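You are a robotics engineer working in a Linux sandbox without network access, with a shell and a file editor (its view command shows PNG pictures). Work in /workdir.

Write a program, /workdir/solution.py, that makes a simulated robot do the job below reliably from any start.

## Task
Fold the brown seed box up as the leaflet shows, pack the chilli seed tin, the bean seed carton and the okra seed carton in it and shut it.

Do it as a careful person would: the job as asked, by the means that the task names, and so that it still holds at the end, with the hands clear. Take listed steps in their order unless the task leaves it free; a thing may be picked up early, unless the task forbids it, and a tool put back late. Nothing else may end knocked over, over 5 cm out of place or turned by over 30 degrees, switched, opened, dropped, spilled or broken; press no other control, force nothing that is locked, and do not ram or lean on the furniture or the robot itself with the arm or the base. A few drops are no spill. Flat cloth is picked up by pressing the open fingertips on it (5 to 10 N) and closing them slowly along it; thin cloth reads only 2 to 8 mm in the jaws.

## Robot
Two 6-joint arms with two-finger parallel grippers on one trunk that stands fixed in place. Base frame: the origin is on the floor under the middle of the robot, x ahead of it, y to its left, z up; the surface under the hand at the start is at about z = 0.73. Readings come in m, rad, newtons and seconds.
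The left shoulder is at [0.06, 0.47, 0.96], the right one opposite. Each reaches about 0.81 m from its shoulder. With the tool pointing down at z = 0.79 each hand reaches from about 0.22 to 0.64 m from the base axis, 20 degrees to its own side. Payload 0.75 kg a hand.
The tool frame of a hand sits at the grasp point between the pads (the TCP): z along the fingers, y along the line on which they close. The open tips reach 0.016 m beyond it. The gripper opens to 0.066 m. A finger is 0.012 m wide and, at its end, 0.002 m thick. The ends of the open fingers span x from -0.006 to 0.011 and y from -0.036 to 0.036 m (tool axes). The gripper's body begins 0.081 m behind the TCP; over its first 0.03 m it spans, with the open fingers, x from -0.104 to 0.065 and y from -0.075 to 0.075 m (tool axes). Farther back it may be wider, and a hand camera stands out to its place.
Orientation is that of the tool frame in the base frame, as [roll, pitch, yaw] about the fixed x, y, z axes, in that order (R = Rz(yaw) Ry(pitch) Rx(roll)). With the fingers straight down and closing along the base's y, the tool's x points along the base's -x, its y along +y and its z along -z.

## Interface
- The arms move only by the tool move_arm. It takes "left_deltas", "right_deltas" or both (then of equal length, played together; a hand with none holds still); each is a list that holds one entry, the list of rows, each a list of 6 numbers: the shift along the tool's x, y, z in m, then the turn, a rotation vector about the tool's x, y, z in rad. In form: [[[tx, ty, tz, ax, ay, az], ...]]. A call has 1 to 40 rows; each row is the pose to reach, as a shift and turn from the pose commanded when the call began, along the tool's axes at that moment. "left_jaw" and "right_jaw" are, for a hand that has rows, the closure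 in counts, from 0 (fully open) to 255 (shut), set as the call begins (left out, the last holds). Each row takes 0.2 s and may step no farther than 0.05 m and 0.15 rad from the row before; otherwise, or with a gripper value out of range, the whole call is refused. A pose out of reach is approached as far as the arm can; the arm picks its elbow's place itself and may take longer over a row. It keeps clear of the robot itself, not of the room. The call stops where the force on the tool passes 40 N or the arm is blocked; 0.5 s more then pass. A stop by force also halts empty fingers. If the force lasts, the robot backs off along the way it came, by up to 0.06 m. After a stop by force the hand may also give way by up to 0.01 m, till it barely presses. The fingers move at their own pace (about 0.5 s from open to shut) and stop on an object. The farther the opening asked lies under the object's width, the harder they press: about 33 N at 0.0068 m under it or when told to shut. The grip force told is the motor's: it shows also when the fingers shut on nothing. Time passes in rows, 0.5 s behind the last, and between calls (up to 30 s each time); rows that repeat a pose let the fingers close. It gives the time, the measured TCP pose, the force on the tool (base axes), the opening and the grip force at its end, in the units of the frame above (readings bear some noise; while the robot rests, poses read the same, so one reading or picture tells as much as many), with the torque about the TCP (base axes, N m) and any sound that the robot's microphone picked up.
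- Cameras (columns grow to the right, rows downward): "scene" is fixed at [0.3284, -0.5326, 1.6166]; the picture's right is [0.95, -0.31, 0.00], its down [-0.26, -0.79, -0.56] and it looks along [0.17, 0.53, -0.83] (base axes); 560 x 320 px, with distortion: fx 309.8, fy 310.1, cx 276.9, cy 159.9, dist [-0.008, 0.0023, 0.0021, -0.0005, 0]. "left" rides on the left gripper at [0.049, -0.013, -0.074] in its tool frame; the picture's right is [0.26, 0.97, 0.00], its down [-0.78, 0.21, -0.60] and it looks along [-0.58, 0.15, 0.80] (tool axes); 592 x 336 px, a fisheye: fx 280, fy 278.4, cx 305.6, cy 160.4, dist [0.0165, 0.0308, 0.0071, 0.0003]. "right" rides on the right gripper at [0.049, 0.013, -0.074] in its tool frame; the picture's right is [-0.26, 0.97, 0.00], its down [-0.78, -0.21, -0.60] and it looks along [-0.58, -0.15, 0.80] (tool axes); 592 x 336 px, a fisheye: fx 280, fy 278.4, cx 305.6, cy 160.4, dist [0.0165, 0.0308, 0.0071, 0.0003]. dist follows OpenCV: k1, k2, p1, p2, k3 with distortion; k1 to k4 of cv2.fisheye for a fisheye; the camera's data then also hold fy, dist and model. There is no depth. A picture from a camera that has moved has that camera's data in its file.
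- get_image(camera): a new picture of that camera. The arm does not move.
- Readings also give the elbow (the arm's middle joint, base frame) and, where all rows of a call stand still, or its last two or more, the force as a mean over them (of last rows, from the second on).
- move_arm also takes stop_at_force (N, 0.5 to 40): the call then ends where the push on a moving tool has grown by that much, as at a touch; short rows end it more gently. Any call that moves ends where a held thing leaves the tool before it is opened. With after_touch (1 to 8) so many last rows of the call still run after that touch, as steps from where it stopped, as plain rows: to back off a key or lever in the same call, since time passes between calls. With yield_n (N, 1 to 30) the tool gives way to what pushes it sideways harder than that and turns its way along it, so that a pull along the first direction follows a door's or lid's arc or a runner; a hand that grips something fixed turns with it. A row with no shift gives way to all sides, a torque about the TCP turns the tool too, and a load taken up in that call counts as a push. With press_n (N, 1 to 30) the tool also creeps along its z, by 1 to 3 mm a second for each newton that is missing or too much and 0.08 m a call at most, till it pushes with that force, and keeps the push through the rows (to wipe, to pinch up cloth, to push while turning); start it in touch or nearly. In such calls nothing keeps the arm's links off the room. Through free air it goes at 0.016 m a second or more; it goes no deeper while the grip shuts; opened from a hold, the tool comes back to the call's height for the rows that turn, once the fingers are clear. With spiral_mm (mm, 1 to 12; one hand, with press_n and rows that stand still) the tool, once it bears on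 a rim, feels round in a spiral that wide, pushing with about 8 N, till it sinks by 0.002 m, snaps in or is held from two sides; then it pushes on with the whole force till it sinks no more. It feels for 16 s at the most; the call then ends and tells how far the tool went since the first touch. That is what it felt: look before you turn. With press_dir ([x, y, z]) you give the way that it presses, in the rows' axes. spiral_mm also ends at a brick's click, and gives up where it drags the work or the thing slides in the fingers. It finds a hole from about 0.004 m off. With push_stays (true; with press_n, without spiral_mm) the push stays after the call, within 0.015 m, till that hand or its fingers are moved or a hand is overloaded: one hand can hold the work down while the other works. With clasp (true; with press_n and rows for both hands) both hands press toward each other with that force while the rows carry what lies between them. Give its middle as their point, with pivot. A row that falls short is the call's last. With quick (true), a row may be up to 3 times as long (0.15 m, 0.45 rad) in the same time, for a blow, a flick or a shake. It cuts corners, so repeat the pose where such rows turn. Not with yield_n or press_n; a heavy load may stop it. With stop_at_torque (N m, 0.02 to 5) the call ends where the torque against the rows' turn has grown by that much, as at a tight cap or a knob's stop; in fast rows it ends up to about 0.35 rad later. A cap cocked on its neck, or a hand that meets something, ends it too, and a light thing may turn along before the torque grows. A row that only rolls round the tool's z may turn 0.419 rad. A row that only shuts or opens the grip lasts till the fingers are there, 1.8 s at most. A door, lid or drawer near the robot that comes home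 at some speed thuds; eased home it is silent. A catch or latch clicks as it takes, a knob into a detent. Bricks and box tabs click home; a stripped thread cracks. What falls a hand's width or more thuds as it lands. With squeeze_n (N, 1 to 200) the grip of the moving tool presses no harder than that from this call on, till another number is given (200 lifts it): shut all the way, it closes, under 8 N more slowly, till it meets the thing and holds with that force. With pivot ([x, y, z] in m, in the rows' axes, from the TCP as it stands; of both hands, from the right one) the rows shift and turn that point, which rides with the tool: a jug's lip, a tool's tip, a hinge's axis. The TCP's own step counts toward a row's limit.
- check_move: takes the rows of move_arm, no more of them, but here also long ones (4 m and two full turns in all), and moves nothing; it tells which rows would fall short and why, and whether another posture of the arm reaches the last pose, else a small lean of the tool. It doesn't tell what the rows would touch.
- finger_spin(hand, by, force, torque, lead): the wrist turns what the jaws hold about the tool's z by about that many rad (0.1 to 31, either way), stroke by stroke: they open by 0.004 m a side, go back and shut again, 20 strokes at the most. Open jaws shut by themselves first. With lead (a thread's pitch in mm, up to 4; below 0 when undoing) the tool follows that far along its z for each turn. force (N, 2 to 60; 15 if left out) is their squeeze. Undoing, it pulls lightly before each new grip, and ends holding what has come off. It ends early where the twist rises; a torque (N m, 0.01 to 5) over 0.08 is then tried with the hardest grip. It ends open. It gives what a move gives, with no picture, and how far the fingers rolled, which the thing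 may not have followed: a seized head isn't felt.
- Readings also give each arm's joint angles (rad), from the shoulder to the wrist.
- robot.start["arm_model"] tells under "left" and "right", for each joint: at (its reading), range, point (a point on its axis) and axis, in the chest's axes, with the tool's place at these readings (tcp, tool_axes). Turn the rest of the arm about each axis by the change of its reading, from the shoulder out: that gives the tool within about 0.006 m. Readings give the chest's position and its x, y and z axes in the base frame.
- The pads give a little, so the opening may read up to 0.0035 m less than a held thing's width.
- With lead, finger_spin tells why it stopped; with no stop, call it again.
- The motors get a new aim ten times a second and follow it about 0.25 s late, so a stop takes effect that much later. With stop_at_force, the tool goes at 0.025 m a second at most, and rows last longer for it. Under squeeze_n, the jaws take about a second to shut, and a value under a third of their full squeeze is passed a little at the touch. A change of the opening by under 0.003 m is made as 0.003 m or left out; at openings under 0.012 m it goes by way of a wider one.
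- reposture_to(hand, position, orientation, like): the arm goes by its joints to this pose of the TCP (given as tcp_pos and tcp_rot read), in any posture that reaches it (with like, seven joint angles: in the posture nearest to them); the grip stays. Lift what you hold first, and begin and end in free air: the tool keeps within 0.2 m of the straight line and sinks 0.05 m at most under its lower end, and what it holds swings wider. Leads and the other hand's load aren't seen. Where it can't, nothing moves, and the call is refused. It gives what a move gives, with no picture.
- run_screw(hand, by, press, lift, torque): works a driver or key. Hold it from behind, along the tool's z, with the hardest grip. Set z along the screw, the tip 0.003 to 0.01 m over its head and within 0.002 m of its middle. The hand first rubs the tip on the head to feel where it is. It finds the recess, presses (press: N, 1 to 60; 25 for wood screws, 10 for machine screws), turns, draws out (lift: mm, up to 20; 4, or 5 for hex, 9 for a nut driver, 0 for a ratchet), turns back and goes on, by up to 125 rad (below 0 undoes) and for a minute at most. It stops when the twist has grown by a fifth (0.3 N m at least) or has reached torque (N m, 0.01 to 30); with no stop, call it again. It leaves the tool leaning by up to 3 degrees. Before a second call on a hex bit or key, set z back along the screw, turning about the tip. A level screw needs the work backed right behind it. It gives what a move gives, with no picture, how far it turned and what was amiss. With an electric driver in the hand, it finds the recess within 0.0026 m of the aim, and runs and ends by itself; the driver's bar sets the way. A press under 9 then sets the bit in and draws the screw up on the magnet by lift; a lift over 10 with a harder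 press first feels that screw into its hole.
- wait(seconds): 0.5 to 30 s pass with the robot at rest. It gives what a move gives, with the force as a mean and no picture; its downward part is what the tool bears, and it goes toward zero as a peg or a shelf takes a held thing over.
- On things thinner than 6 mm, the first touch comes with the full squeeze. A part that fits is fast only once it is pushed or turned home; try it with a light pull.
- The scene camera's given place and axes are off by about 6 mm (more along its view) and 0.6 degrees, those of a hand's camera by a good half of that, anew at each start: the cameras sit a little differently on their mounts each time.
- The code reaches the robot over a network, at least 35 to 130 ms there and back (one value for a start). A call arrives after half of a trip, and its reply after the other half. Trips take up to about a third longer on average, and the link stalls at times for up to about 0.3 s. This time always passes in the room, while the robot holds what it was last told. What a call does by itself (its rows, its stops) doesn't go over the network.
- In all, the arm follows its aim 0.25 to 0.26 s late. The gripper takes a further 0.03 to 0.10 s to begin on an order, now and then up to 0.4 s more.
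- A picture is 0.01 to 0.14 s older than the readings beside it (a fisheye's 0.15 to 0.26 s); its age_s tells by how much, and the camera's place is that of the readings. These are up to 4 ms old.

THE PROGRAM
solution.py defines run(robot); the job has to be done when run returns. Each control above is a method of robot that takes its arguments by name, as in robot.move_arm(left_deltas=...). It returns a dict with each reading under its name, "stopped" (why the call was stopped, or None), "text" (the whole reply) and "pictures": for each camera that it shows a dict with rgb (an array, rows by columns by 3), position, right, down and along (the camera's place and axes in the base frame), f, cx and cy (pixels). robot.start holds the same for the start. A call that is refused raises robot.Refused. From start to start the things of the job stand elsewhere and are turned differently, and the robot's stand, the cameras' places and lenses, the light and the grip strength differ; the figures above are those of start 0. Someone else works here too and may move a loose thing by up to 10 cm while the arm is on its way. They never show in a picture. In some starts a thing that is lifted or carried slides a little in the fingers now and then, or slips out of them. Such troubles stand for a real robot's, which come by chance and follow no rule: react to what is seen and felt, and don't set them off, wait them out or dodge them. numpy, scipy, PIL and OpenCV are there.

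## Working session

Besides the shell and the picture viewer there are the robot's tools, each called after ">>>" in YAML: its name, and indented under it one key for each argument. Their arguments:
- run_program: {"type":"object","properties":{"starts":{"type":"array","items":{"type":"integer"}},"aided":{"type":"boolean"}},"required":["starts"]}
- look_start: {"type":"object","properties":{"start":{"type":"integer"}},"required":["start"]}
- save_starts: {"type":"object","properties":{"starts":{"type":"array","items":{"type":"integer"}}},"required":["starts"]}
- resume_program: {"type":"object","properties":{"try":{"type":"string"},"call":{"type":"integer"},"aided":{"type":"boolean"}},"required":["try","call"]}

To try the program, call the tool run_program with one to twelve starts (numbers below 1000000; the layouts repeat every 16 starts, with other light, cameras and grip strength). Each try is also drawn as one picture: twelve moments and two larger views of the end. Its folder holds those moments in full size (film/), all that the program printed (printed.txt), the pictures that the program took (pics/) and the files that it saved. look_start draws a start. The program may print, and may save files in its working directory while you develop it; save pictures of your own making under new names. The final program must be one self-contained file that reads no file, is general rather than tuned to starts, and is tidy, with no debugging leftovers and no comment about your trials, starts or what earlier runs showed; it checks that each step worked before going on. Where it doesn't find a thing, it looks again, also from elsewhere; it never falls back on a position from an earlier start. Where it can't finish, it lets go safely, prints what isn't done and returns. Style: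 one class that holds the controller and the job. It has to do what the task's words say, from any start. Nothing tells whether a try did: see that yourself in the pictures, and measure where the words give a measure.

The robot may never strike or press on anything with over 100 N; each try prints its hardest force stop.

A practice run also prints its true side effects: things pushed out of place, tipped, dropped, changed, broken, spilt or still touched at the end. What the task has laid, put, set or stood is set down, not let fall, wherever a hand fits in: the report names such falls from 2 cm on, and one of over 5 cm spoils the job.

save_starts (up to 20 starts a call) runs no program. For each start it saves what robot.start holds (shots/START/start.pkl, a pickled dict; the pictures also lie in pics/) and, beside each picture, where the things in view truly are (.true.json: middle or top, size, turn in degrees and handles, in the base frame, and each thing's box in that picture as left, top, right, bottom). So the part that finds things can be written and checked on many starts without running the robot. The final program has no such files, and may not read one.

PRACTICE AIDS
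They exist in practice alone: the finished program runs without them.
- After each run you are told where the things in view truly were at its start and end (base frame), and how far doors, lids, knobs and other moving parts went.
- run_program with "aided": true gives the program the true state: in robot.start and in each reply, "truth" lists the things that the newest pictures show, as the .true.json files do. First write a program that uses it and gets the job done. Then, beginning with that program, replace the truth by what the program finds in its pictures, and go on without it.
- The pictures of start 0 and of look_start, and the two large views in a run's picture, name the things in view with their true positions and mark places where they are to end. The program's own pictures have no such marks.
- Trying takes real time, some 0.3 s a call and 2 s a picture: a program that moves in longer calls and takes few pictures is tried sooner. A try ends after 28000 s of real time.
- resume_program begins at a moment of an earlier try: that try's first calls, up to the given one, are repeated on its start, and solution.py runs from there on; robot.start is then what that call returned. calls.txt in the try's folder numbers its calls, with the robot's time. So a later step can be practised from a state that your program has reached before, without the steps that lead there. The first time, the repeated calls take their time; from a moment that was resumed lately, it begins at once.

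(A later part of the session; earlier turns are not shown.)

```bash
cd /workdir; ls; wc -l src/*.py; cat src/p1.py
```

```text
all.py
cal0.py
ctl1.py
dev.py
dry.py
ed.py
fits.pkl
geo.py
h1.py
kin0.py
last.sh
layouts.pkl
lib0.py
mk.py
mont.py
mounts.pkl
off.py
old
pics
runs
shots
solution.py
src
start0
t1.py
t2.py
t3.py
t4.py
t5.py
top.py
v
vis0.py
vis1.py
x.py
  264 src/p1.py
  243 src/p2.py
  216 src/p3.py
   82 src/p4.py
  104 src/p5.py
  175 src/p6.py
   95 src/p7.py
  105 src/p8.py
   23 src/p9.py
 1307 total
"""Folds the brown seed box, packs the tin and both cartons into it and shuts it.

Lengths are in mm and angles in degrees (joints in rad). The world frame is the base frame lowered
onto the table top. The box frame has its origin under the middle of the box's floor, y toward the
lid and z up; the right hand works on its +x side and the left hand, mirrored, on its -x side.
"""
import itertools
from contextlib import contextmanager
from functools import partial
from types import SimpleNamespace

import cv2
import numpy as np
from scipy.linalg import block_diag
from scipy.spatial.transform import Rotation

LEFT, RIGHT = -1, 1
HANDS = {LEFT: "left", RIGHT: "right"}
X, Y, Z = np.eye(3)
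TABLE = 730.0 * Z

# The arms: the fingertips in the tool frame, and each joint's friction band, sag and stiffness.
TIP = np.array([2.7, 0.0, 16.5])
OPEN = 66.0
JOINTS = [0, 1, 3, 4, 5, 6]
PLAY = np.array([2.6, 20.5, 7.0, 3.3, 3.1, 3.3]) * 1e-3
SAG = np.array([0.0, 3.4, 2.2, 0.0, 0.0, 0.0]) * 1e-3
STIFFNESS = np.array([150.0, 265.0, 227.0, 78.0, 37.0, 10.0])
# Spread of an arm's errors: joint zeros, camera mount (shift, turn), shoulder (shift, turn).
ARM_SPREAD = np.repeat([2.0, 3.5, 0.3, 6.0, 0.6], [6, 3, 3, 3, 3])
# An open finger in the tool frame: three edges of its outline, and points that enclose it.
FINGER_EDGES = [((13.4, 46.3, -10), (7.6, 35.8, 17)), ((5.6, 33.2, 17), (-0.2, 33.2, 17)),
                ((-2.15, 33.2, 17), (-15, 36.7, -20))]
FINGER_PARTS = [[(8, 33, 17), (8, 36, 17), (-2, 33, 17), (-27, 38, -45), (21, 60, -45), (-34, 38, -80), (21, 60, -90)],
                [(0, 40, -38), (22, 40, -42), (14, 76, -36), (24, 76, -42), (27, 76, -90), (0, 76, -110)]]

# What is packed: its size, the angles of its colour (0 red, 90 yellow), and its place and turn in the box.
ITEMS = {
    "okra seed carton": SimpleNamespace(size=(60, 40, 20), round=False, hues=(68, 105), place=(-40, -20), turn=0),
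    "bean seed carton": SimpleNamespace(size=(75, 45, 20), round=False, hues=(125, 200), place=(38, 0), turn=90),
    "chilli seed tin": SimpleNamespace(size=(51, 51, 20), round=True, hues=(-30, 25), place=(-31, 31), turn=90),
}
TIN_LABEL = 44.0

# Where the arms best reach the box (x, y, yaw) to fold the tray, to fold the lid, to pack it and to shut it.
TRAY_SITE, LID_SITE, PACK_SITE, SHUT_SITE = (385, 50, -108), (335, 95, -108), (360, 20, -102), (390, 80, -182)

# The part of the table that is searched, as a map of square cells.
CELL = 4.0
GRID = np.stack(np.meshgrid(np.arange(0, 900, CELL), np.arange(-600, 600, CELL), 0, indexing="ij"), -1)[:, :, 0]


def vec(*values):
    return np.array(values, float)


def unit(v):
    return v / np.linalg.norm(v, axis=-1, keepdims=True)


def sin(angle):
    return np.sin(np.radians(angle))


def cos(angle):
    return np.cos(np.radians(angle))


def wrap(angle, period=360):
    return (angle + period / 2) % period - period / 2


def rot(turn):
    """The matrix of a rotation vector given in degrees."""
    return cv2.Rodrigues(np.radians(np.asarray(turn, float)))[0]


def turn_of(matrix):
    """The rotation vector of a matrix, in degrees."""
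    return Rotation.from_matrix(matrix).as_rotvec(degrees=True)


def tool(tilt, heading=0, roll=0, lean=0):
    """Tool axes for the right hand in the box frame.

    The fingers tilt from straight down toward -x (heading 0) or +y (heading 90). They close in that
    upright plane at roll 0 and across it at roll 90, camera on top. Lean then swings them toward +y.
    """
    down = np.c_[-Y, -X, -Z]
    return rot(X * lean) @ rot(-Z * heading) @ rot(Y * tilt) @ down @ rot(Z * roll)


def fork(tilt, face):
    """Tilted tool axes whose fingers lie as flat as they can on both sides of a panel that looks toward face."""
    return tool(tilt, roll=np.degrees(np.arctan2(face[1], face[2] * sin(tilt))))


def blank():
    """The panels: parent, hinge point, hinge axis, flat outline and the kind of each of its sides.

    A side is a cut edge (c), a fold (f) or of no use to the eye (-).
    """
    def strip(half, near, far):
        return [(-half, near), (half, near), (half, far), (-half, far)]

    table = {
        "floor": (None, (0, 0), X, strip(91.5, -71.5, 71.5), "----"),
        "front wall": ("floor", (0, -71.5), -X, strip(89, -119.5, -71.5), "f-f-"),
        "wall top": ("front wall", (0, -119.5), -X, strip(88.2, -126.5, -119.5), "----"),
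        "inner wall": ("wall top", (0, -126.5), -X, strip(88.2, -171.5, -126.5), "ccfc"),
        "back wall": ("floor", (0, 71.5), X, strip(89, 71.5, 119.5), "f---"),
        "lid": ("back wall", (0, 119.5), X, strip(87, 119.5, 252.5), "f---"),
        "flap": ("lid", (0, 252.5), X, [(-82, 252.5), (82, 252.5), (70.5, 292.5), (-70.5, 292.5)], "fccc"),
    }
    for s, hand in HANDS.items():
        half = {
            "side": ("floor", (91.5 * s, 0), -s * Y, [(91.5, -68), (138.7, -68), (138.7, 68), (91.5, 68)], "-c-f"),
            "front ear": (f"{hand} side", (0, -68), -X,
                          [(94, -126.7), (127.5, -126.7), (138.7, -106.5), (138.7, -68), (94, -68)], "cccf-"),
            "back ear": (f"{hand} side", (0, 68), X,
                         [(94, 68), (138.7, 68), (138.7, 103), (127.5, 124.6), (94, 124.6)], "fcc--"),
            "wing": ("lid", (87 * s, 0), -s * Y,
                     [(87, 126), (96, 126.5), (106, 135), (115.6, 147.5), (126.3, 170), (126.3, 231), (87, 246.5)],
                     "--ccccf"),
        }
        for name, (parent, hinge, axis, outline, kinds) in half.items():
            table[f"{hand} {name}"] = (parent, hinge, axis, np.multiply(outline, (s, 1)), kinds)

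    panels = {}
    for name, (parent, hinge, axis, outline, kinds) in table.items():
        corners = np.c_[outline, np.full(len(outline), 1.5)]
        sides = np.roll(corners, -1, 0) - corners
        outward = unit(np.cross(sides, Z))
        outward *= np.sign(outward[0] @ (corners[0] - corners.mean(0)))
        marks = [(corner + side * t, out, kind == "c")
                 for corner, side, out, kind in zip(corners, sides, outward, kinds) if kind != "-"
                 for t in np.linspace(0, 1, 2 * round(np.linalg.norm(side) / 7) + 1)[1::2]]
        points, normals, cut = (np.array(column) for column in zip(*marks)) if marks else (None,) * 3
        panels[name] = SimpleNamespace(parent=parent, hinge=vec(*hinge, 1.5), axis=axis, corners=corners,
                                       outward=outward, points=points, normals=normals, cut=cut)
    return panels


PANELS = blank()
HINGES = list(PANELS)[1:]
FLAT = np.vstack([panel.corners for panel in PANELS.values()])
COMPASS = np.c_[cos(np.arange(0, 360, 10)), sin(np.arange(0, 360, 10))]
EDGED = [name for name in HINGES if PANELS[name].points is not None]


def placed(pose, folds):
    """For each panel the turn and shift that take it from the flat blank into the world."""
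    frames = {"floor": (rot(Z * pose[2]), vec(pose[0], pose[1], 0))}
    for name in HINGES:
        panel = PANELS[name]
        axes, origin = frames[panel.parent]
        bend = rot(panel.axis * folds[name])
        frames[name] = (axes @ bend, origin + axes @ (panel.hinge - bend @ panel.hinge))
    return frames


def beyond(hinges):
    """The panels that move with these hinges."""
    names = set(hinges)
    for name in HINGES:
        if PANELS[name].parent in names:
            names.add(name)
    return names


def corners_of(pose, folds):
    return np.vstack([PANELS[name].corners @ axes.T + origin for name, (axes, origin) in placed(pose, folds).items()])


def swing(way, angle):
    """The direction of a panel that lay flat along way and is folded up by angle. Its inner face looks 90 further."""
    return way * cos(angle) + Z * sin(angle)


def on_front(wall, top, inner, along, off=0):
    """A point along the inner wall, off its middle toward the inner face, with the three front creases so bent."""
    return (vec(0, -71.5, 1.5) + 48 * swing(-Y, wall) + 7 * swing(-Y, wall + top)
            + along * swing(-Y, wall + top + inner) + off * swing(-Y, wall + top + inner + 90))


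def on_lid(wall, lid, along, off=0):
    """A point along the lid, off its middle toward the inner face, with the two back creases so bent."""
    return vec(0, 71.5, 1.5) + 48 * swing(Y, wall) + along * swing(Y, wall + lid) + off * swing(Y, wall + lid + 90)


def clearance(poses, outline, points):
    """For each pose of a convex outline, how far the nearest of the points lies outside it."""
    poses = np.asarray(poses, float)
    offsets = points[:, :2] @ (1, 1j) - (poses[..., :2] @ (1, 1j))[..., None]
    local = offsets * np.exp(-1j * np.radians(poses[..., 2:]))
    gap = np.full(local.shape, -np.inf)
    for way, extent in zip(COMPASS, (outline[:, :2] @ COMPASS.T).max(0)):
        gap = np.maximum(gap, local.real * way[0] + local.imag * way[1] - extent)
    return gap.min(-1, initial=np.inf)


def edge_points(frames, names):
    return np.vstack([PANELS[name].points @ frames[name][0].T + frames[name][1] for name in names])


def card_depth(frames, eye, rays):
    """How far each unit ray runs from the eye before it meets the card; infinite if it misses."""
    depth = np.full(len(rays), np.inf)
    for name, (axes, origin) in frames.items():
        panel = PANELS[name]
        start, along = (eye - origin) @ axes, rays @ axes
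        run = (1.5 - start[2]) / (along[:, 2] + 1e-12)
        inside = (start + along * run[:, None]) @ panel.outward.T < (panel.corners * panel.outward).sum(1)
        depth = np.where(inside.all(1) & (run > 0), np.minimum(depth, run), depth)
    return depth


def project(lens, camera, points):
    """The pixels of points in a hand's fisheye camera, which stands at camera = (place, axes)."""
    v = (points - camera[0]) @ camera[1]
    radius = np.hypot(v[..., 0], v[..., 1]) + 1e-9
    angle = np.arctan2(radius, v[..., 2])
    bent = angle * np.polyval([*lens.dist[::-1], 1], angle ** 2)
    return v[..., :2] * (bent / radius)[..., None] * lens.focal + lens.centre


def rays_of(lens, camera, pixels):
    """The unit rays through pixels of a hand's camera, in the world."""
    flat = (pixels - lens.centre) / lens.focal
    angles = np.linspace(0, 1.4, 100)
    angle = np.interp(np.linalg.norm(flat, axis=1), angles * np.polyval([*lens.dist[::-1], 1], angles ** 2), angles)
    return np.c_[unit(flat) * np.sin(angle)[:, None], np.cos(angle)] @ camera[1].T


def sample(image, pixels):
    """The values of an image at fractional pixels; zero outside it."""
    grid = np.clip(pixels, -9, 4000).astype(np.float32).reshape(-1, pixels.shape[-2], 2)
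    return cv2.remap(image, grid, None, cv2.INTER_LINEAR).reshape(pixels.shape[:-1] + image.shape[2:])


def filtered(profiles, kernel):
    return np.lib.stride_tricks.sliding_window_view(profiles, len(kernel), axis=-1) @ kernel


def peaks(curves):
    """The place (from the middle) and the height of each row's highest point."""
    rows, best = np.arange(len(curves)), curves[:, 1:-1].argmax(1) + 1
    before, top, after = curves[rows, best - 1], curves[rows, best], curves[rows, best + 1]
    fraction = np.clip(0.5 * (after - before) / np.maximum(2 * top - before - after, 1e-9), -1, 1)
    return best + fraction - (curves.shape[1] - 1) / 2, top


def solve(residuals, start, mean, weight, scale, noise=1.0, rounds=3):
    """Robust least squares with a Gaussian prior. Gives the solution and its information matrix."""
    x = np.array(start, float)
    for _ in range(rounds):
        r = residuals(x)
        jacobian = np.array([residuals(x + step * 1e-3) - r for step in np.eye(len(x))]).T * 1e3
        trust = 1 / (scale ** 2 + r ** 2) / noise ** 2
        information = jacobian.T @ (jacobian * trust[:, None]) + weight
        x -= np.linalg.solve(information, jacobian.T @ (trust * r) + weight @ (x - mean))
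    return x, information
```

```bash
cd /workdir; cat src/p2.py; cat mk.py; cat last.sh; cat ed.py
```

```text
class SeedBoxJob:
    """The controller of both arms and the job. A RuntimeError means that an action has miscarried."""

    def __init__(self, robot):
        self.robot = robot
        self.reply = robot.start
        self.clicks = 0
        self.arms = {}
        for s in HANDS:
            self.set_up_arm(s)
        self.pose = None
        self.folds = dict.fromkeys(HINGES, 0.0)
        self.views = []
        self.items = {}
        self.obstacles = None
        self.table_edge = None
        self.overfold = {}

    # ---------------------------------------------------------------- the arms

    def set_up_arm(self, s):
        model, picture = self.reply["arm_model"][HANDS[s]], self.reply["pictures"][HANDS[s]]
        chest = np.array(self.reply["chest position"]) * 1e3 - TABLE
        place, axes = self.reading(s)
        camera_axes = rot(turn_of(np.c_[picture["right"], picture["down"], picture["along"]]))
        arm = self.arms[s] = SimpleNamespace(
            zero=np.array(model["at"])[JOINTS], limits=np.array(model["range"])[JOINTS].T,
            points=np.array(model["point"])[JOINTS] * 1e3 + chest, axes=unit(np.array(model["axis"])[JOINTS]),
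            tcp=np.array(model["tcp"]) * 1e3 + chest, tool=rot(turn_of(np.array(model["tool_axes"]).T)),
            mount=((np.array(picture["position"]) * 1e3 - TABLE - place) @ axes, axes.T @ camera_axes),
            lens=SimpleNamespace(focal=vec(picture["f"], picture["fy"]), centre=vec(picture["cx"], picture["cy"]),
                                 dist=np.array(picture["dist"])),
            errors=np.zeros(18), certainty=np.diag(ARM_SPREAD ** -2), clear=None,
            command=(place, axes), slack=np.zeros(6), settled=0, jaws=OPEN)
        arm.joints = self.read_joints(s)
        arm.aim = (*self.tip(s), np.zeros(3))

    def reading(self, s):
        place, angles = self.reply[f"{HANDS[s]}_tcp_pos"], self.reply[f"{HANDS[s]}_tcp_rot"]
        return np.array(place) * 1e3 - TABLE, Rotation.from_euler("xyz", angles).as_matrix()

    def width(self, s):
        return self.reply[f"{HANDS[s]}_gripper_width"] * 1e3

    def read_joints(self, s):
        return self.inverse(s, *self.reading(s), np.array(self.reply[f"{HANDS[s]}_joint angles"])[JOINTS])[0]

    def forward(self, s, joints):
        """The TCP's place and axes by the arm's model, with the joints' points and axes."""
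        arm = self.arms[s]
        turn, shift, points, axes = np.eye(3), np.zeros(3), [], []
        for point, axis, angle in zip(arm.points, arm.axes, np.degrees(joints - arm.zero)):
            points.append(turn @ point + shift)
            axes.append(turn @ axis)
            turn = turn @ rot(axis * angle)
            shift = points[-1] - turn @ point
        return turn @ arm.tcp + shift, turn @ arm.tool, np.array(points), np.array(axes)

    def inverse(self, s, place, axes, joints):
        for _ in range(40):
            tcp, now, points, joint_axes = self.forward(s, joints)
            miss = np.r_[(place - tcp) / 1e3, np.radians(turn_of(axes @ now.T))]
            if np.abs(miss).max() < 2e-5:
                return joints, True
            jacobian = np.c_[np.cross(joint_axes, tcp - points) / 1e3, joint_axes]
            step = np.linalg.solve(jacobian @ jacobian.T + 1e-6 * np.eye(6), jacobian @ miss)
            joints = np.clip(joints + step * min(1, 0.3 / np.abs(step).max()), *self.arms[s].limits)
        return joints, False

    def true_tool(self, s, joints, errors):
        """Where the TCP truly is at these joint readings."""
        shoulder, tilt = self.arms[s].points[1], rot(errors[15:])
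        place, axes = self.forward(s, joints + np.radians(errors[:6]))[:2]
        return shoulder + errors[12:15] + tilt @ (place - shoulder), tilt @ axes

    def tip(self, s, joints=None):
        """The point between the fingertips and the tool's axes."""
        place, axes = self.true_tool(s, self.read_joints(s) if joints is None else joints, self.arms[s].errors)
        return place + axes @ TIP, axes

    def joints_for(self, s, tip, axes, near):
        """The joint readings that truly bring the fingertips to this pose, or None."""
        arm = self.arms[s]
        shoulder, tilt, offsets = arm.points[1], rot(arm.errors[15:]), np.radians(arm.errors[:6])
        place = shoulder + (tip - axes @ TIP - shoulder - arm.errors[12:15]) @ tilt
        joints, reached = self.inverse(s, place, tilt.T @ axes, near + offsets)
        return joints - offsets if reached else None

    def posture_for(self, s, tip, axes):
        """Like joints_for, but always with the wrist bent downward, wherever the arm now is."""
        for roll in (0, 2, -2):
            joints = self.joints_for(s, tip, axes, vec(0.8, 0.5, 1.3, 0, 1.2, roll))
            if joints is not None and joints[4] > 0:
                return joints
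        return None

    def command_for(self, s, joints, slack, force):
        """The pose to ask for so that the soft joints come to rest here while the fingers exert force."""
        tcp, _, points, axes = self.forward(s, joints)
        links = ((1, (points[1] + points[2]) / 2, 7.85), (2, (points[2] + points[4]) / 2, 7.26),
                 (5, (points[4] + tcp) / 2, 7.36))
        gravity = sum((np.arange(6) <= last) * np.cross(axes, middle - points)[:, 2] * weight
                      for last, middle, weight in links) / 1e3
        push = np.cross(axes, tcp - points) @ force / 1e3
        return self.forward(s, joints + slack * PLAY + gravity * SAG + push / STIFFNESS)[:2]

    # ---------------------------------------------------------------- motion

    @staticmethod
    def interpolate(starts, paths, shift, turn, least=1):
        """Cuts the hands' paths, leg by leg and in step with each other, into short rows."""
        rows, now = {s: [] for s in paths}, dict(starts)
        for leg in range(max(map(len, paths.values()))):
            ends = {s: path[min(leg, len(path) - 1)] for s, path in paths.items()}
            turns = {s: turn_of(now[s][1].T @ ends[s][1]) for s in paths}
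            count = max(least, *(int(max(np.linalg.norm(ends[s][0] - now[s][0]) / shift,
                                         np.linalg.norm(turns[s]) / turn)) + 1 for s in paths))
            for s, end in ends.items():
                for t in np.arange(1, count + 1) / count:
                    row = [a + (b - a) * t for a, b in zip(now[s], end)]
                    row[1] = now[s][1] @ rot(turns[s] * t)
                    rows[s].append(tuple(row))
                now[s] = end
        return rows

    def play(self, rows, jaws, settle, pace=45, **options):
        """Sends rows of (fingertip place, tool axes, force) to the arms.

        With settle the hands end in free air, and what they then miss corrects later commands.
        """
        commands, ends = {s: [] for s in rows}, {}
        for s, path in rows.items():
            joints, slack = self.arms[s].joints, self.arms[s].slack
            for tip, axes, force in path:
                before, joints = joints, self.joints_for(s, tip, axes, joints)
                if joints is None:
                    raise RuntimeError(f"the {HANDS[s]} hand cannot reach {tip.round()}")
                slack = np.clip(slack + (joints - before) / 0.002, -1, 1)
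                commands[s].append(self.command_for(s, joints, slack, force))
            ends[s] = joints, slack, path[-1]
        commands = self.interpolate({s: self.arms[s].command for s in rows}, commands, pace, 8)
        for first in range(0, max(map(len, commands.values())), 40):
            self.send({s: path[first:first + 40] for s, path in commands.items()}, jaws, options)
        for s in rows:
            arm = self.arms[s]
            arm.joints, arm.slack, arm.aim = ends[s]
            if settle:
                arm.settled += 1
                gain = max(0.3, 1 / arm.settled)
                wanted, got = self.forward(s, arm.joints), self.reading(s)
                arm.command = (arm.command[0] + gain * (got[0] - wanted[0]),
                               rot(gain * turn_of(got[1] @ wanted[1].T)) @ arm.command[1])

    def send(self, commands, jaws, options):
        call = dict(options)
        for s, path in commands.items():
            place, axes = self.arms[s].command
            call[f"{HANDS[s]}_deltas"] = [[np.r_[(p - place) @ axes / 1e3, np.radians(turn_of(axes.T @ a))].tolist()
                                           for p, a in path]]
            if jaws.get(s) is not None:
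                self.arms[s].jaws = jaws[s]
                call[f"{HANDS[s]}_jaw"] = int(np.clip(round(255 * (1 - jaws[s] / OPEN)), 0, 255))
        try:
            self.reply = self.robot.move_arm(**call)
        except self.robot.Refused as refusal:
            raise RuntimeError(f"a move was refused: {refusal}") from None
        self.clicks += self.reply["text"].count("click")
        for s, path in commands.items():
            self.arms[s].command = path[-1]
        short = [line for line in self.reply["text"].splitlines() if "out of reach" in line]
        if self.reply["stopped"] or short:
            for s, arm in self.arms.items():
                arm.command, arm.joints, arm.settled = self.reading(s), self.read_joints(s), 0
                arm.aim = (*self.tip(s), np.zeros(3))
            raise RuntimeError(f"a move was cut short: {self.reply['stopped'] or short[0]}")

    def move(self, paths, jaws=None, step=25, least=1, hold=0, settle=False, **options):
        """Leads one hand or both through their poses along straight lines."""
        rows = self.interpolate({s: self.arms[s].aim for s in paths}, paths, step, 6, least)
        self.play({s: path + path[-1:] * (hold + settle) for s, path in rows.items()}, jaws or {}, settle, **options)

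    def go(self, s, *path, jaws=None, **options):
        self.move({s: path}, {s: jaws}, **options)

    def travel(self, goals, jaws=None):
        """Takes one hand or both through free air to a pose, evenly in their joints; they roll while high."""
        ends = {s: self.posture_for(s, *goal[:2]) for s, goal in goals.items()}
        count = 1
        for s, end in ends.items():
            if end is None:
                raise RuntimeError(f"the {HANDS[s]} hand cannot reach {goals[s][0].round()}")
            way = [self.tip(s, joints) for joints in np.linspace(self.arms[s].joints, end, 6)]
            for (a, a_axes), (b, b_axes) in zip(way, way[1:]):
                count = max(count, np.linalg.norm(b - a) / 6.5, np.linalg.norm(turn_of(a_axes.T @ b_axes)) / 1.4)
        rows = {}
        for s, end in ends.items():
            start, shares = self.arms[s].joints, np.linspace(np.zeros(6), 1, int(count) + 2)[1:]
            rising = goals[s][0][2] > self.arms[s].aim[0][2]
            shares[:, 5] = shares[:, 5] ** 2 if rising else 1 - (1 - shares[:, 5]) ** 2
            rows[s] = [(*self.tip(s, joints), np.zeros(3)) for joints in start + (end - start) * shares] + [goals[s]]
        self.play(rows, jaws or {}, True)

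    def wait(self, seconds):
        self.reply = self.robot.wait(seconds=seconds)
        self.clicks += self.reply["text"].count("click")

    def at(self, s, point, axes, force=0, pose=None):
        """The world pose for one given in the box frame, mirrored for the left hand.

        A plain number for the force presses straight down.
        """
        pose = self.pose if pose is None else pose
        turn = rot(Z * pose[2]) @ np.diag([s, 1, 1])
        force = -force * Z if np.isscalar(force) else force
        return vec(pose[0], pose[1], 0) + turn @ point, turn @ axes @ np.diag([1, s, 1]), turn @ force

    def finger(self, s, point, axes, opening, force=0):
        """Like at, but for the inner face of the lower finger of a hand that is open so wide."""
        return self.at(s, point + axes[:, 1] * opening / 2, axes, force)

    def pin(self, s, force):
        """Lowers the shut fingers from where they hover and presses the card onto the table with them."""
        place, axes, _ = self.arms[s].aim
        spot, slack = place * (1, 1, 0), np.zeros(3)
        self.go(s, (spot + 15 * Z, axes, slack), jaws=0, settle=True)
        self.go(s, (spot + 3 * Z, axes, slack), (spot + 3 * Z, axes, -force * Z), least=2)

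    def rise(self, *hands, height=95, jaws=None):
        """Takes the load off the hands and lifts them straight up."""
        paths = {}
        for s in hands:
            place, axes, _ = self.arms[s].aim
            paths[s] = [(place + up * Z, axes, np.zeros(3)) for up in (0, 6, max(height - place[2], 10))]
        self.move(paths, dict.fromkeys(hands, jaws), least=2 if jaws is None else 3)

    def let_go(self):
        """Frees both hands from whatever they hold or touch."""
        for s in HANDS:
            try:
                self.rise(s, height=140, jaws=min(self.width(s) + 16, OPEN))
            except RuntimeError as trouble:
                print(f"While letting go, {trouble}.")

"""mk.py [final] [keep=runs/x/keepN.pkl] [last=N] [truth=1]"""
import sys,glob,pickle,zlib
src=''.join(open(f).read() for f in sorted(glob.glob('/workdir/src/p?.py')))
if 'final' not in sys.argv:
    o=dict(a.split('=') for a in sys.argv[1:]); k=o.pop('keep',None); K=open(k,'rb').read() if k else None
    if K: print('resume',k.split('/keep')[0],'call',pickle.loads(zlib.decompress(K))[1])
    x=o.pop('exp',None)
    src+=open('/workdir/dev.py').read()+(open(x).read()+'\nDev.run=exp\n' if x else '')+f'OPT={ {a:eval(b) for a,b in o.items()} }\nKEPT={K!r}\n'
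open('/workdir/solution.py','w').write(src); compile(src,'s','exec')
n=$(ls runs | tail -1 | cut -d_ -f1); for d in runs/${1:-$n}_*; do echo "== $d"; cut -c1-220 $d/out.txt; done
import glob
def sub(a,b,n=1):
    hits=[f for f in sorted(glob.glob('/workdir/src/p?.py')) if a in open(f).read()]
    c=sum(open(f).read().count(a) for f in hits)
    assert c==n or (n==0 and c),(c,a)
    for f in hits: t=open(f).read(); open(f,'w').write(t.replace(a,b))
def method(text):
    """replaces the method (with decorators) of the same name"""
    import re
    name=re.search(r'def (\w+)',text).group(1); ind=re.search(r'( *)def ',text).group(1)
    for f in sorted(glob.glob('/workdir/src/p?.py')):
        t=open(f).read(); m=re.search(rf'^(?:{ind}@.*\n)*{ind}def {name}\(.*\n(?:(?:{ind} .*)?\n)*',t,re.M)
        if m: open(f,'w').write(t[:m.start()]+('' if 'DELETE' in text else text.strip('\n')+('\n\n' if ind else '\n\n\n'))+t[m.end():]); return
    assert 0,name
```

```bash
cd /workdir; cat src/p3.py src/p4.py
```

```text
    # ---------------------------------------------------------------- seeing

    def snap(self, s):
        """A picture of a hand's camera, with the logarithms of its brightness and of red over green and blue."""
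        rgb = np.asarray(self.robot.get_image(camera=HANDS[s])["pictures"][HANDS[s]]["rgb"], np.uint8)
        smooth = cv2.GaussianBlur(rgb.astype(np.float32), (0, 0), 0.7) + 8
        return SimpleNamespace(s=s, joints=self.read_joints(s), rgb=rgb, light=np.log(smooth.mean(2) + 8),
                               redness=np.log(smooth[..., 0] / smooth[..., 1]),
                               warmth=np.log(smooth[..., 0] / smooth[..., 2]))

    def mount(self, s, error):
        place, axes = self.arms[s].mount
        return place + error[:3], rot(error[3:]) @ axes

    def camera(self, view, errors=None):
        errors = self.arms[view.s].errors if errors is None else errors
        tcp, axes = self.true_tool(view.s, view.joints, errors)
        place, turn = self.mount(view.s, errors[6:12])
        return tcp + axes @ place, axes @ turn

    def find_fingers(self, s, views):
        """Learns how the camera sits on the hand from the open fingers' outline, and which pixels they hide."""
        arm = self.arms[s]
        light = np.median([view.light for view in views if view.s == s], 0).astype(np.float32)
        edges = [np.multiply(edge, (1, side, 1))[::side] for edge in FINGER_EDGES for side in (1, -1)]
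        points = np.vstack([np.linspace(a, b, 11)[1:-1] for a, b in edges])
        along = np.repeat([unit(b - a) for a, b in edges], 9, 0)
        error, prior = np.zeros(6), np.diag(ARM_SPREAD[6:12] ** -2)
        for reach in (22, 16, 10, 6, 4):
            pixels = project(arm.lens, self.mount(s, error), points)
            across = unit(project(arm.lens, self.mount(s, error), points + along) - pixels)[:, ::-1] * (-1, 1)
            profiles = sample(light, pixels[:, None] + across[:, None] * np.arange(-reach - 2, reach + 3)[:, None])
            offsets = peaks(filtered(profiles if reach > 6 else np.exp(profiles), vec(-1, -2, 0, 2, 1)))[0]
            error, information = solve(
                lambda e: ((project(arm.lens, self.mount(s, e), points) - pixels) * across).sum(1) - offsets,
                error, 0, prior, reach / 8)
        arm.errors[6:12], arm.certainty[6:12, 6:12] = error, information
        hidden = np.zeros(light.shape, np.uint8)
        for part, side in itertools.product(FINGER_PARTS, (1, -1)):
            corners = np.multiply(part, (1, side, 1))
            pixels = project(arm.lens, self.mount(s, error), (corners + corners[:, None]).reshape(-1, 3) / 2)
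            cv2.fillConvexPoly(hidden, cv2.convexHull(pixels.astype(np.int32)), 1)
        arm.clear = 1 - cv2.dilate(hidden, np.ones((9, 9))).astype(np.float32)

    def develop(self, view):
        """Maps a view onto the table, takes the wood's colour out of it and rates each pixel as card (-1 to 1)."""
        arm = self.arms[view.s]
        view.cells = project(arm.lens, self.camera(view), GRID)
        view.seen = sample(arm.clear, view.cells) > 0.99
        table = view.seen & (np.abs(GRID[..., 0] - 480) < 180) & (np.abs(GRID[..., 1]) < 480)
        wood, card = np.percentile(sample(view.warmth, view.cells)[table], (30, 95))
        view.warmth -= wood
        view.redness -= np.percentile(sample(view.redness, view.cells)[table], 30)
        contrast = np.clip(card - wood, 0.2, 0.42)
        card = np.clip(2 * view.warmth / contrast - 1, -1, 1)
        view.layers = np.dstack([view.light / contrast, view.warmth / contrast, card, arm.clear]).astype(np.float32)

    def search(self, views, yaws):
        """Finds the box roughly: where its shadows, cast from the cameras onto the table, best cover card."""
        frames, span = placed(self.pose, self.folds), 100
        steps = np.arange(-span, span + 1) * CELL
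        patch = np.stack(np.meshgrid(steps + self.pose[0], steps + self.pose[1], 0, indexing="ij"), -1).reshape(-1, 3)
        pairs = []
        for view in views:
            eye = self.camera(view)[0]
            shadow = np.isfinite(card_depth(frames, eye, unit(patch - eye))).reshape(len(steps), -1).astype(np.float32)
            pairs.append((np.pad(sample(view.layers, view.cells)[..., 2] * view.seen, span),
                          2 * shadow - cv2.dilate(shadow, np.ones((17, 17)))))
        found = []
        for yaw in yaws:
            turn = cv2.getRotationMatrix2D((span, span), float(yaw - self.pose[2]), 1)
            score = sum(cv2.matchTemplate(card, cv2.warpAffine(shape, turn, shape.shape), cv2.TM_CCORR)
                        for card, shape in pairs)
            found.append((score.max(), *GRID.reshape(-1, 3)[score.argmax(), :2], yaw))
        self.pose = vec(*max(found)[1:])

    def match(self, view, camera, frames, names, reach):
        """Seeks the named panels' edges across themselves, up to reach pixels from where they should be.

        Far searches follow only the outline against the table. Gives, for each point that is in sight,
        its pixel, the way across, how far that way the edge lies and how distinct it is (0 to 1).
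        """
        lens, eye = self.arms[view.s].lens, camera[0]
        points = edge_points(frames, names)
        outward = np.vstack([PANELS[name].normals @ frames[name][0].T for name in names])
        face = np.vstack([np.tile(frames[name][0][:, 2], (len(PANELS[name].cut), 1)) for name in names])
        cut = np.concatenate([PANELS[name].cut for name in names])
        rays, along = unit(points - eye), np.cross(face, outward)
        away = unit(np.cross(rays, along))
        away *= np.sign((away * outward).sum(1))[:, None]
        rim = cut & ((outward * rays).sum(1) < 0)
        shown = points + away * np.where(cut, ~rim * np.abs((away * face).sum(1)), 1)[:, None] * 1.5
        outline = np.isinf(card_depth(frames, eye, unit(points + 4 * away - eye)))
        outline &= np.isinf(card_depth(frames, eye, unit(points + 11 * away - eye)))
        in_sight = card_depth(frames, eye, unit(points + 2 * away - eye)) > np.linalg.norm(points - eye, axis=1) + 4

        pixels = project(lens, camera, shown)
        lengthwise = project(lens, camera, shown + along) - pixels
        across = unit(lengthwise)[:, ::-1] * (-1, 1)
        across *= np.sign(((project(lens, camera, shown + away) - pixels) * across).sum(1))[:, None]
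        lines = pixels[:, None] + across[:, None] * np.arange(-reach - 4, reach + 5)[:, None]
        strips = sample(view.layers, lines + lengthwise[:, None] * np.linspace(-3, 3, 5)[:, None, None, None])
        card, clear = strips[..., 2].mean(0), filtered(strips[..., 3].min(0), np.ones(9)) > 8.9
        inner, outer = (filtered(card, vec(1, 1, 1, 0, 0, 0, 0, 0, 0)[::way] / 3) for way in (1, -1))
        if reach > 6:
            response = (inner - outer) / 2 * outline[:, None]
            nearness = 1 - 0.3 * np.linspace(-1, 1, 2 * reach + 1) ** 2
            offsets, strength = peaks(response * clear * nearness)
        else:
            change = np.hypot(np.diff(strips[..., 0]), 1.5 * np.diff(strips[..., 1].mean(0))).mean(0)
            response = filtered(change, vec(0.1, 0.4, 0.8, 1, 1, 0.8, 0.4, 0.1)) / 1.3 - 0.15
            fitting = np.clip(np.where(outline[:, None], inner - outer, np.minimum(inner, outer) + 1), 0, 1)
            offsets, strength = peaks(response * fitting * clear)
        index = np.flatnonzero(in_sight & (cut | outline) & clear[:, reach])
        return SimpleNamespace(index=index, pixels=project(lens, camera, points[index]), across=across[index],
                               offsets=offsets[index], strength=np.clip(strength[index], 0, 1))

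    def fit(self, views, reaches, names=EDGED, loose=(), calibrate=False):
        """Refines the box's pose, the loose hinges and on request the arms' errors, on the named panels' edges.

        Gives the share of the edges in sight that then lie where they should.
        """
        free = np.arange(18) if calibrate else np.arange(12, 15)
        if calibrate:
            priors = [arm.certainty for arm in self.arms.values()]
        else:
            priors = [np.eye(3) / 0.7 ** 2] * 2
        weight = block_diag(np.eye(3) / 30 ** 2, np.eye(len(loose)) / 4 ** 2, *priors)
        x = mean = np.concatenate([self.pose, [self.folds[name] for name in loose]]
                                  + [arm.errors[free] for arm in self.arms.values()])

        def unpack(values):
            errors = {s: arm.errors.copy() for s, arm in self.arms.items()}
            for s, part in zip(errors, values[3 + len(loose):].reshape(2, -1)):
                errors[s][free] = part
            return values[:3], {**self.folds, **dict(zip(loose, values[3:]))}, errors

        def scene(values):
            pose, folds, errors = unpack(values)
            return placed(pose, folds), [self.camera(view, errors[view.s]) for view in views]

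        def misses(values):
            frames, cameras = scene(values)
            points = edge_points(frames, names)
            return np.concatenate([
                ((project(self.arms[view.s].lens, camera, points[m.index]) - m.pixels) * m.across).sum(1) - m.offsets
                for view, camera, m in zip(views, cameras, matches)])

        for reach in reaches:
            frames, cameras = scene(x)
            matches = [self.match(view, camera, frames, names, reach) for view, camera in zip(views, cameras)]
            distinct = np.concatenate([m.strength for m in matches]) > 0.3
            x = solve(lambda values: misses(values)[distinct], x, mean, weight, max(0.8, reach / 4), noise=2)[0]
        self.pose, self.folds, errors = unpack(x)
        if calibrate:
            for s, arm in self.arms.items():
                arm.errors = errors[s]
        return np.sum(distinct & (np.abs(misses(x)) < 2)) / max(len(distinct), 40)

    def scan(self, views, hinge, low, high):
        """Sets a hinge to the angle at which the edges beyond it show best."""
        names = [name for name in EDGED if name in beyond([hinge])]
        cameras = [self.camera(view) for view in views]
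        angles, scores = np.arange(low, high + 1, 2.0), []
        for angle in angles:
            frames = placed(self.pose, {**self.folds, hinge: angle})
            strength = np.concatenate([self.match(view, camera, frames, names, 3).strength
                                       for view, camera in zip(views, cameras)])
            scores.append((strength - 0.4).sum() / (len(strength) + 15))
        self.folds[hinge] = angles[np.argmax(np.convolve(np.pad(scores, 1, "edge"), [1, 2, 1], "valid"))]

    def sight(self, views, name, floor=0):
        """Finds an item by its colour and outline. Gives its place, its turn and the misfit (mm), or None."""
        item, found = ITEMS[name], []
        length, width, height = item.size
        yaws = np.arange(0, 180, 1.5)
        shape = COMPASS * TIN_LABEL / 2 if item.round else vec((1, 1), (1, -1), (-1, 1), (-1, -1)) * (length, width) / 2
        extents = np.array([(shape @ rot(Z * yaw)[:2, :2].T @ COMPASS.T).max(0) for yaw in yaws])
        for view in views:
            arm, camera = self.arms[view.s], self.camera(view)
            yellowness = view.warmth - view.redness
            hue = wrap(np.degrees(np.arctan2(yellowness, view.redness)) - 90) + 90
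            vivid = np.hypot(view.redness, yellowness) * (hue > item.hues[0]) * (hue < item.hues[1]) * arm.clear
            mask = cv2.morphologyEx((vivid > 0.25).astype(np.uint8), cv2.MORPH_OPEN, np.ones((2, 2)))
            count, labels, stats, _ = cv2.connectedComponentsWithStats(cv2.dilate(mask, np.ones((5, 5))))
            for label in np.flatnonzero(stats[1:, cv2.CC_STAT_AREA] > 200) + 1:
                patch = vivid * (labels == label)
                pixels = np.argwhere(patch > 0.4 * np.percentile(patch[patch > 0.25], 40))[:, ::-1]
                rays = rays_of(arm.lens, camera, cv2.convexHull(pixels.astype(np.float32))[:, 0])
                drop = camera[0][2] - floor - height
                rim = rays[:, :2] * drop / np.maximum(-rays[:, 2:], 1e-3)
                sides = np.maximum(0, -COMPASS @ rim.mean(0)) * height / (drop + height) * (not item.round)
                spare = (rim @ COMPASS.T).max(0) - sides - extents
                places = spare @ COMPASS * 2 / len(COMPASS)
                misfits = np.sqrt(((spare - places @ COMPASS.T) ** 2).mean(1))
                best = misfits.argmin()
                distance = np.hypot(np.linalg.norm(places[best]), drop)
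                place = camera[0][:2] + places[best]
                if misfits[best] < 9 and 150 < place[0] < 750 and abs(place[1]) < 600:
                    found.append((misfits[best] + distance / 200, *place, yaws[best], misfits[best]))
        if not found:
            return None
        _, x, y, yaw, misfit = min(found)
        return SimpleNamespace(place=vec(x, y, floor), yaw=yaw, misfit=misfit)

    @staticmethod
    def find_obstacles(views):
        """Points round the things beyond the blank that are paler or bluer than the table."""
        seen = sum(view.seen.astype(int) for view in views)
        cool = sum(view.seen & (sample(view.warmth, view.cells) < -0.07) for view in views)
        mask = (2 * cool > seen) & (GRID[..., 0] > 350) & (np.abs(GRID[..., 1]) < 500)
        mask = cv2.morphologyEx(mask.astype(np.uint8), cv2.MORPH_OPEN, np.ones((4, 4)))
        rims = [rim[::3, 0] for rim in cv2.findContours(mask, cv2.RETR_EXTERNAL, cv2.CHAIN_APPROX_NONE)[0]
                if cv2.contourArea(rim) > 300]
        return np.vstack([GRID[rim[:, 1], rim[:, 0]] for rim in rims] + [np.zeros((0, 3))])

    # ---------------------------------------------------------------- looking

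    def photograph(self, poses):
        """Takes the open hands to these poses and a picture with each."""
        self.travel(poses, dict.fromkeys(poses, OPEN))
        views = [self.snap(s) for s in poses]
        for view in views:
            if self.arms[view.s].clear is not None:
                self.develop(view)
        return views

    def tour(self, stations, pose=None):
        """Pictures of both hands from each station, which is given in the box frame."""
        return [view for point, axes in stations
                for view in self.photograph({s: self.at(s, point, axes, pose=pose) for s in HANDS})]

    def interpret(self, views, doubts):
        """Updates the box's pose and folds. Doubts gives the range of each hinge that may have moved far."""
        self.fit(views, (28, 18, 10, 5), [name for name in EDGED if name not in beyond(doubts)])
        for hinge, (low, high) in doubts.items():
            self.scan(views, hinge, low, high)
        return self.fit(views, (5, 3, 3), loose=HINGES)

    def look(self, doubts=None, toward=0):
        """Measures the box from both sides, so far toward the lid; from elsewhere too if it is not as expected."""
        pose, folds, self.views = self.pose, dict(self.folds), []
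        for station in (((125, toward, 170), tool(8, roll=-90)), ((100, toward - 30, 210), tool(14, roll=-20))):
            self.views += self.tour([station], vec(*pose[:2], -104))
            for lost in (False, True):
                self.pose, self.folds = pose, dict(folds)
                if lost:
                    self.search(self.views, pose[2] + np.arange(-42, 43, 6))
                if self.interpret(self.views, doubts or {}) > 0.55:
                    return
        self.pose, self.folds = pose, folds
        raise RuntimeError("the box could not be made out")

    def survey(self):
        """Looks over the whole table, finds the things and learns roughly how far the arms' readings are off."""
        views = self.tour([((150, 270, 280), tool(0)), ((230, 300, 270), tool(0, lean=-20, roll=35)),
                           ((170, 400, 280), tool(0, lean=16)), ((130, 440, 250), tool(14, roll=-50, lean=8)),
                           ((130, 330, 250), tool(16, roll=-80, lean=-8)), ((130, 330, 230), tool(22, roll=10))],
                          pose=vec(0, 0, -90))
        for s in HANDS:
            self.find_fingers(s, views)
        for view in views:
            self.develop(view)
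        self.pose = vec(400, 0, 0)
        self.search(views, range(0, 360, 6))
        quality = self.fit(views, (40, 28, 18, 10, 5, 3), calibrate=True)
        self.items = {name: self.sight(views, name) for name in ITEMS}
        self.obstacles = self.find_obstacles(views)
        self.obstacles = self.obstacles[[clearance(self.pose, FLAT, point[None]) > 5 for point in self.obstacles]]
        self.table_edge = corners_of(self.pose, self.folds)[:, 0].min()
        return quality

    def calibrate(self):
        """Learns the arms' errors closely, from near views of the flat blank in the postures of the work."""
        self.views = self.tour([((125, 0, 170), tool(8, roll=-90)), ((110, -90, 80), tool(8, roll=-170)),
                                ((140, 30, 70), tool(22, roll=-80)), ((105, 160, 70), tool(35, 15, roll=-30)),
                                ((120, -20, 70), tool(30)), ((90, -80, 80), tool(25, roll=80))])
        return self.fit(self.views, (18, 10, 5, 3, 3), calibrate=True)

    def achieve(self, what, done, action, tries=4):
        """Repeats an action, which is told the number of the try, till done() holds."""
        for attempt in range(tries):
            if done():
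                return
            action(attempt)
        if not done():
            raise RuntimeError(f"{what} did not work")

    @contextmanager
    def checked(self, doubts=None, toward=0):
        """Frames a handling of the box: the hands let go if it miscarries, and the box is measured afterward."""
        try:
            yield
        except RuntimeError as trouble:
            print(f"Letting go, as {trouble}.")
            self.let_go()
        self.look(doubts, toward)
```

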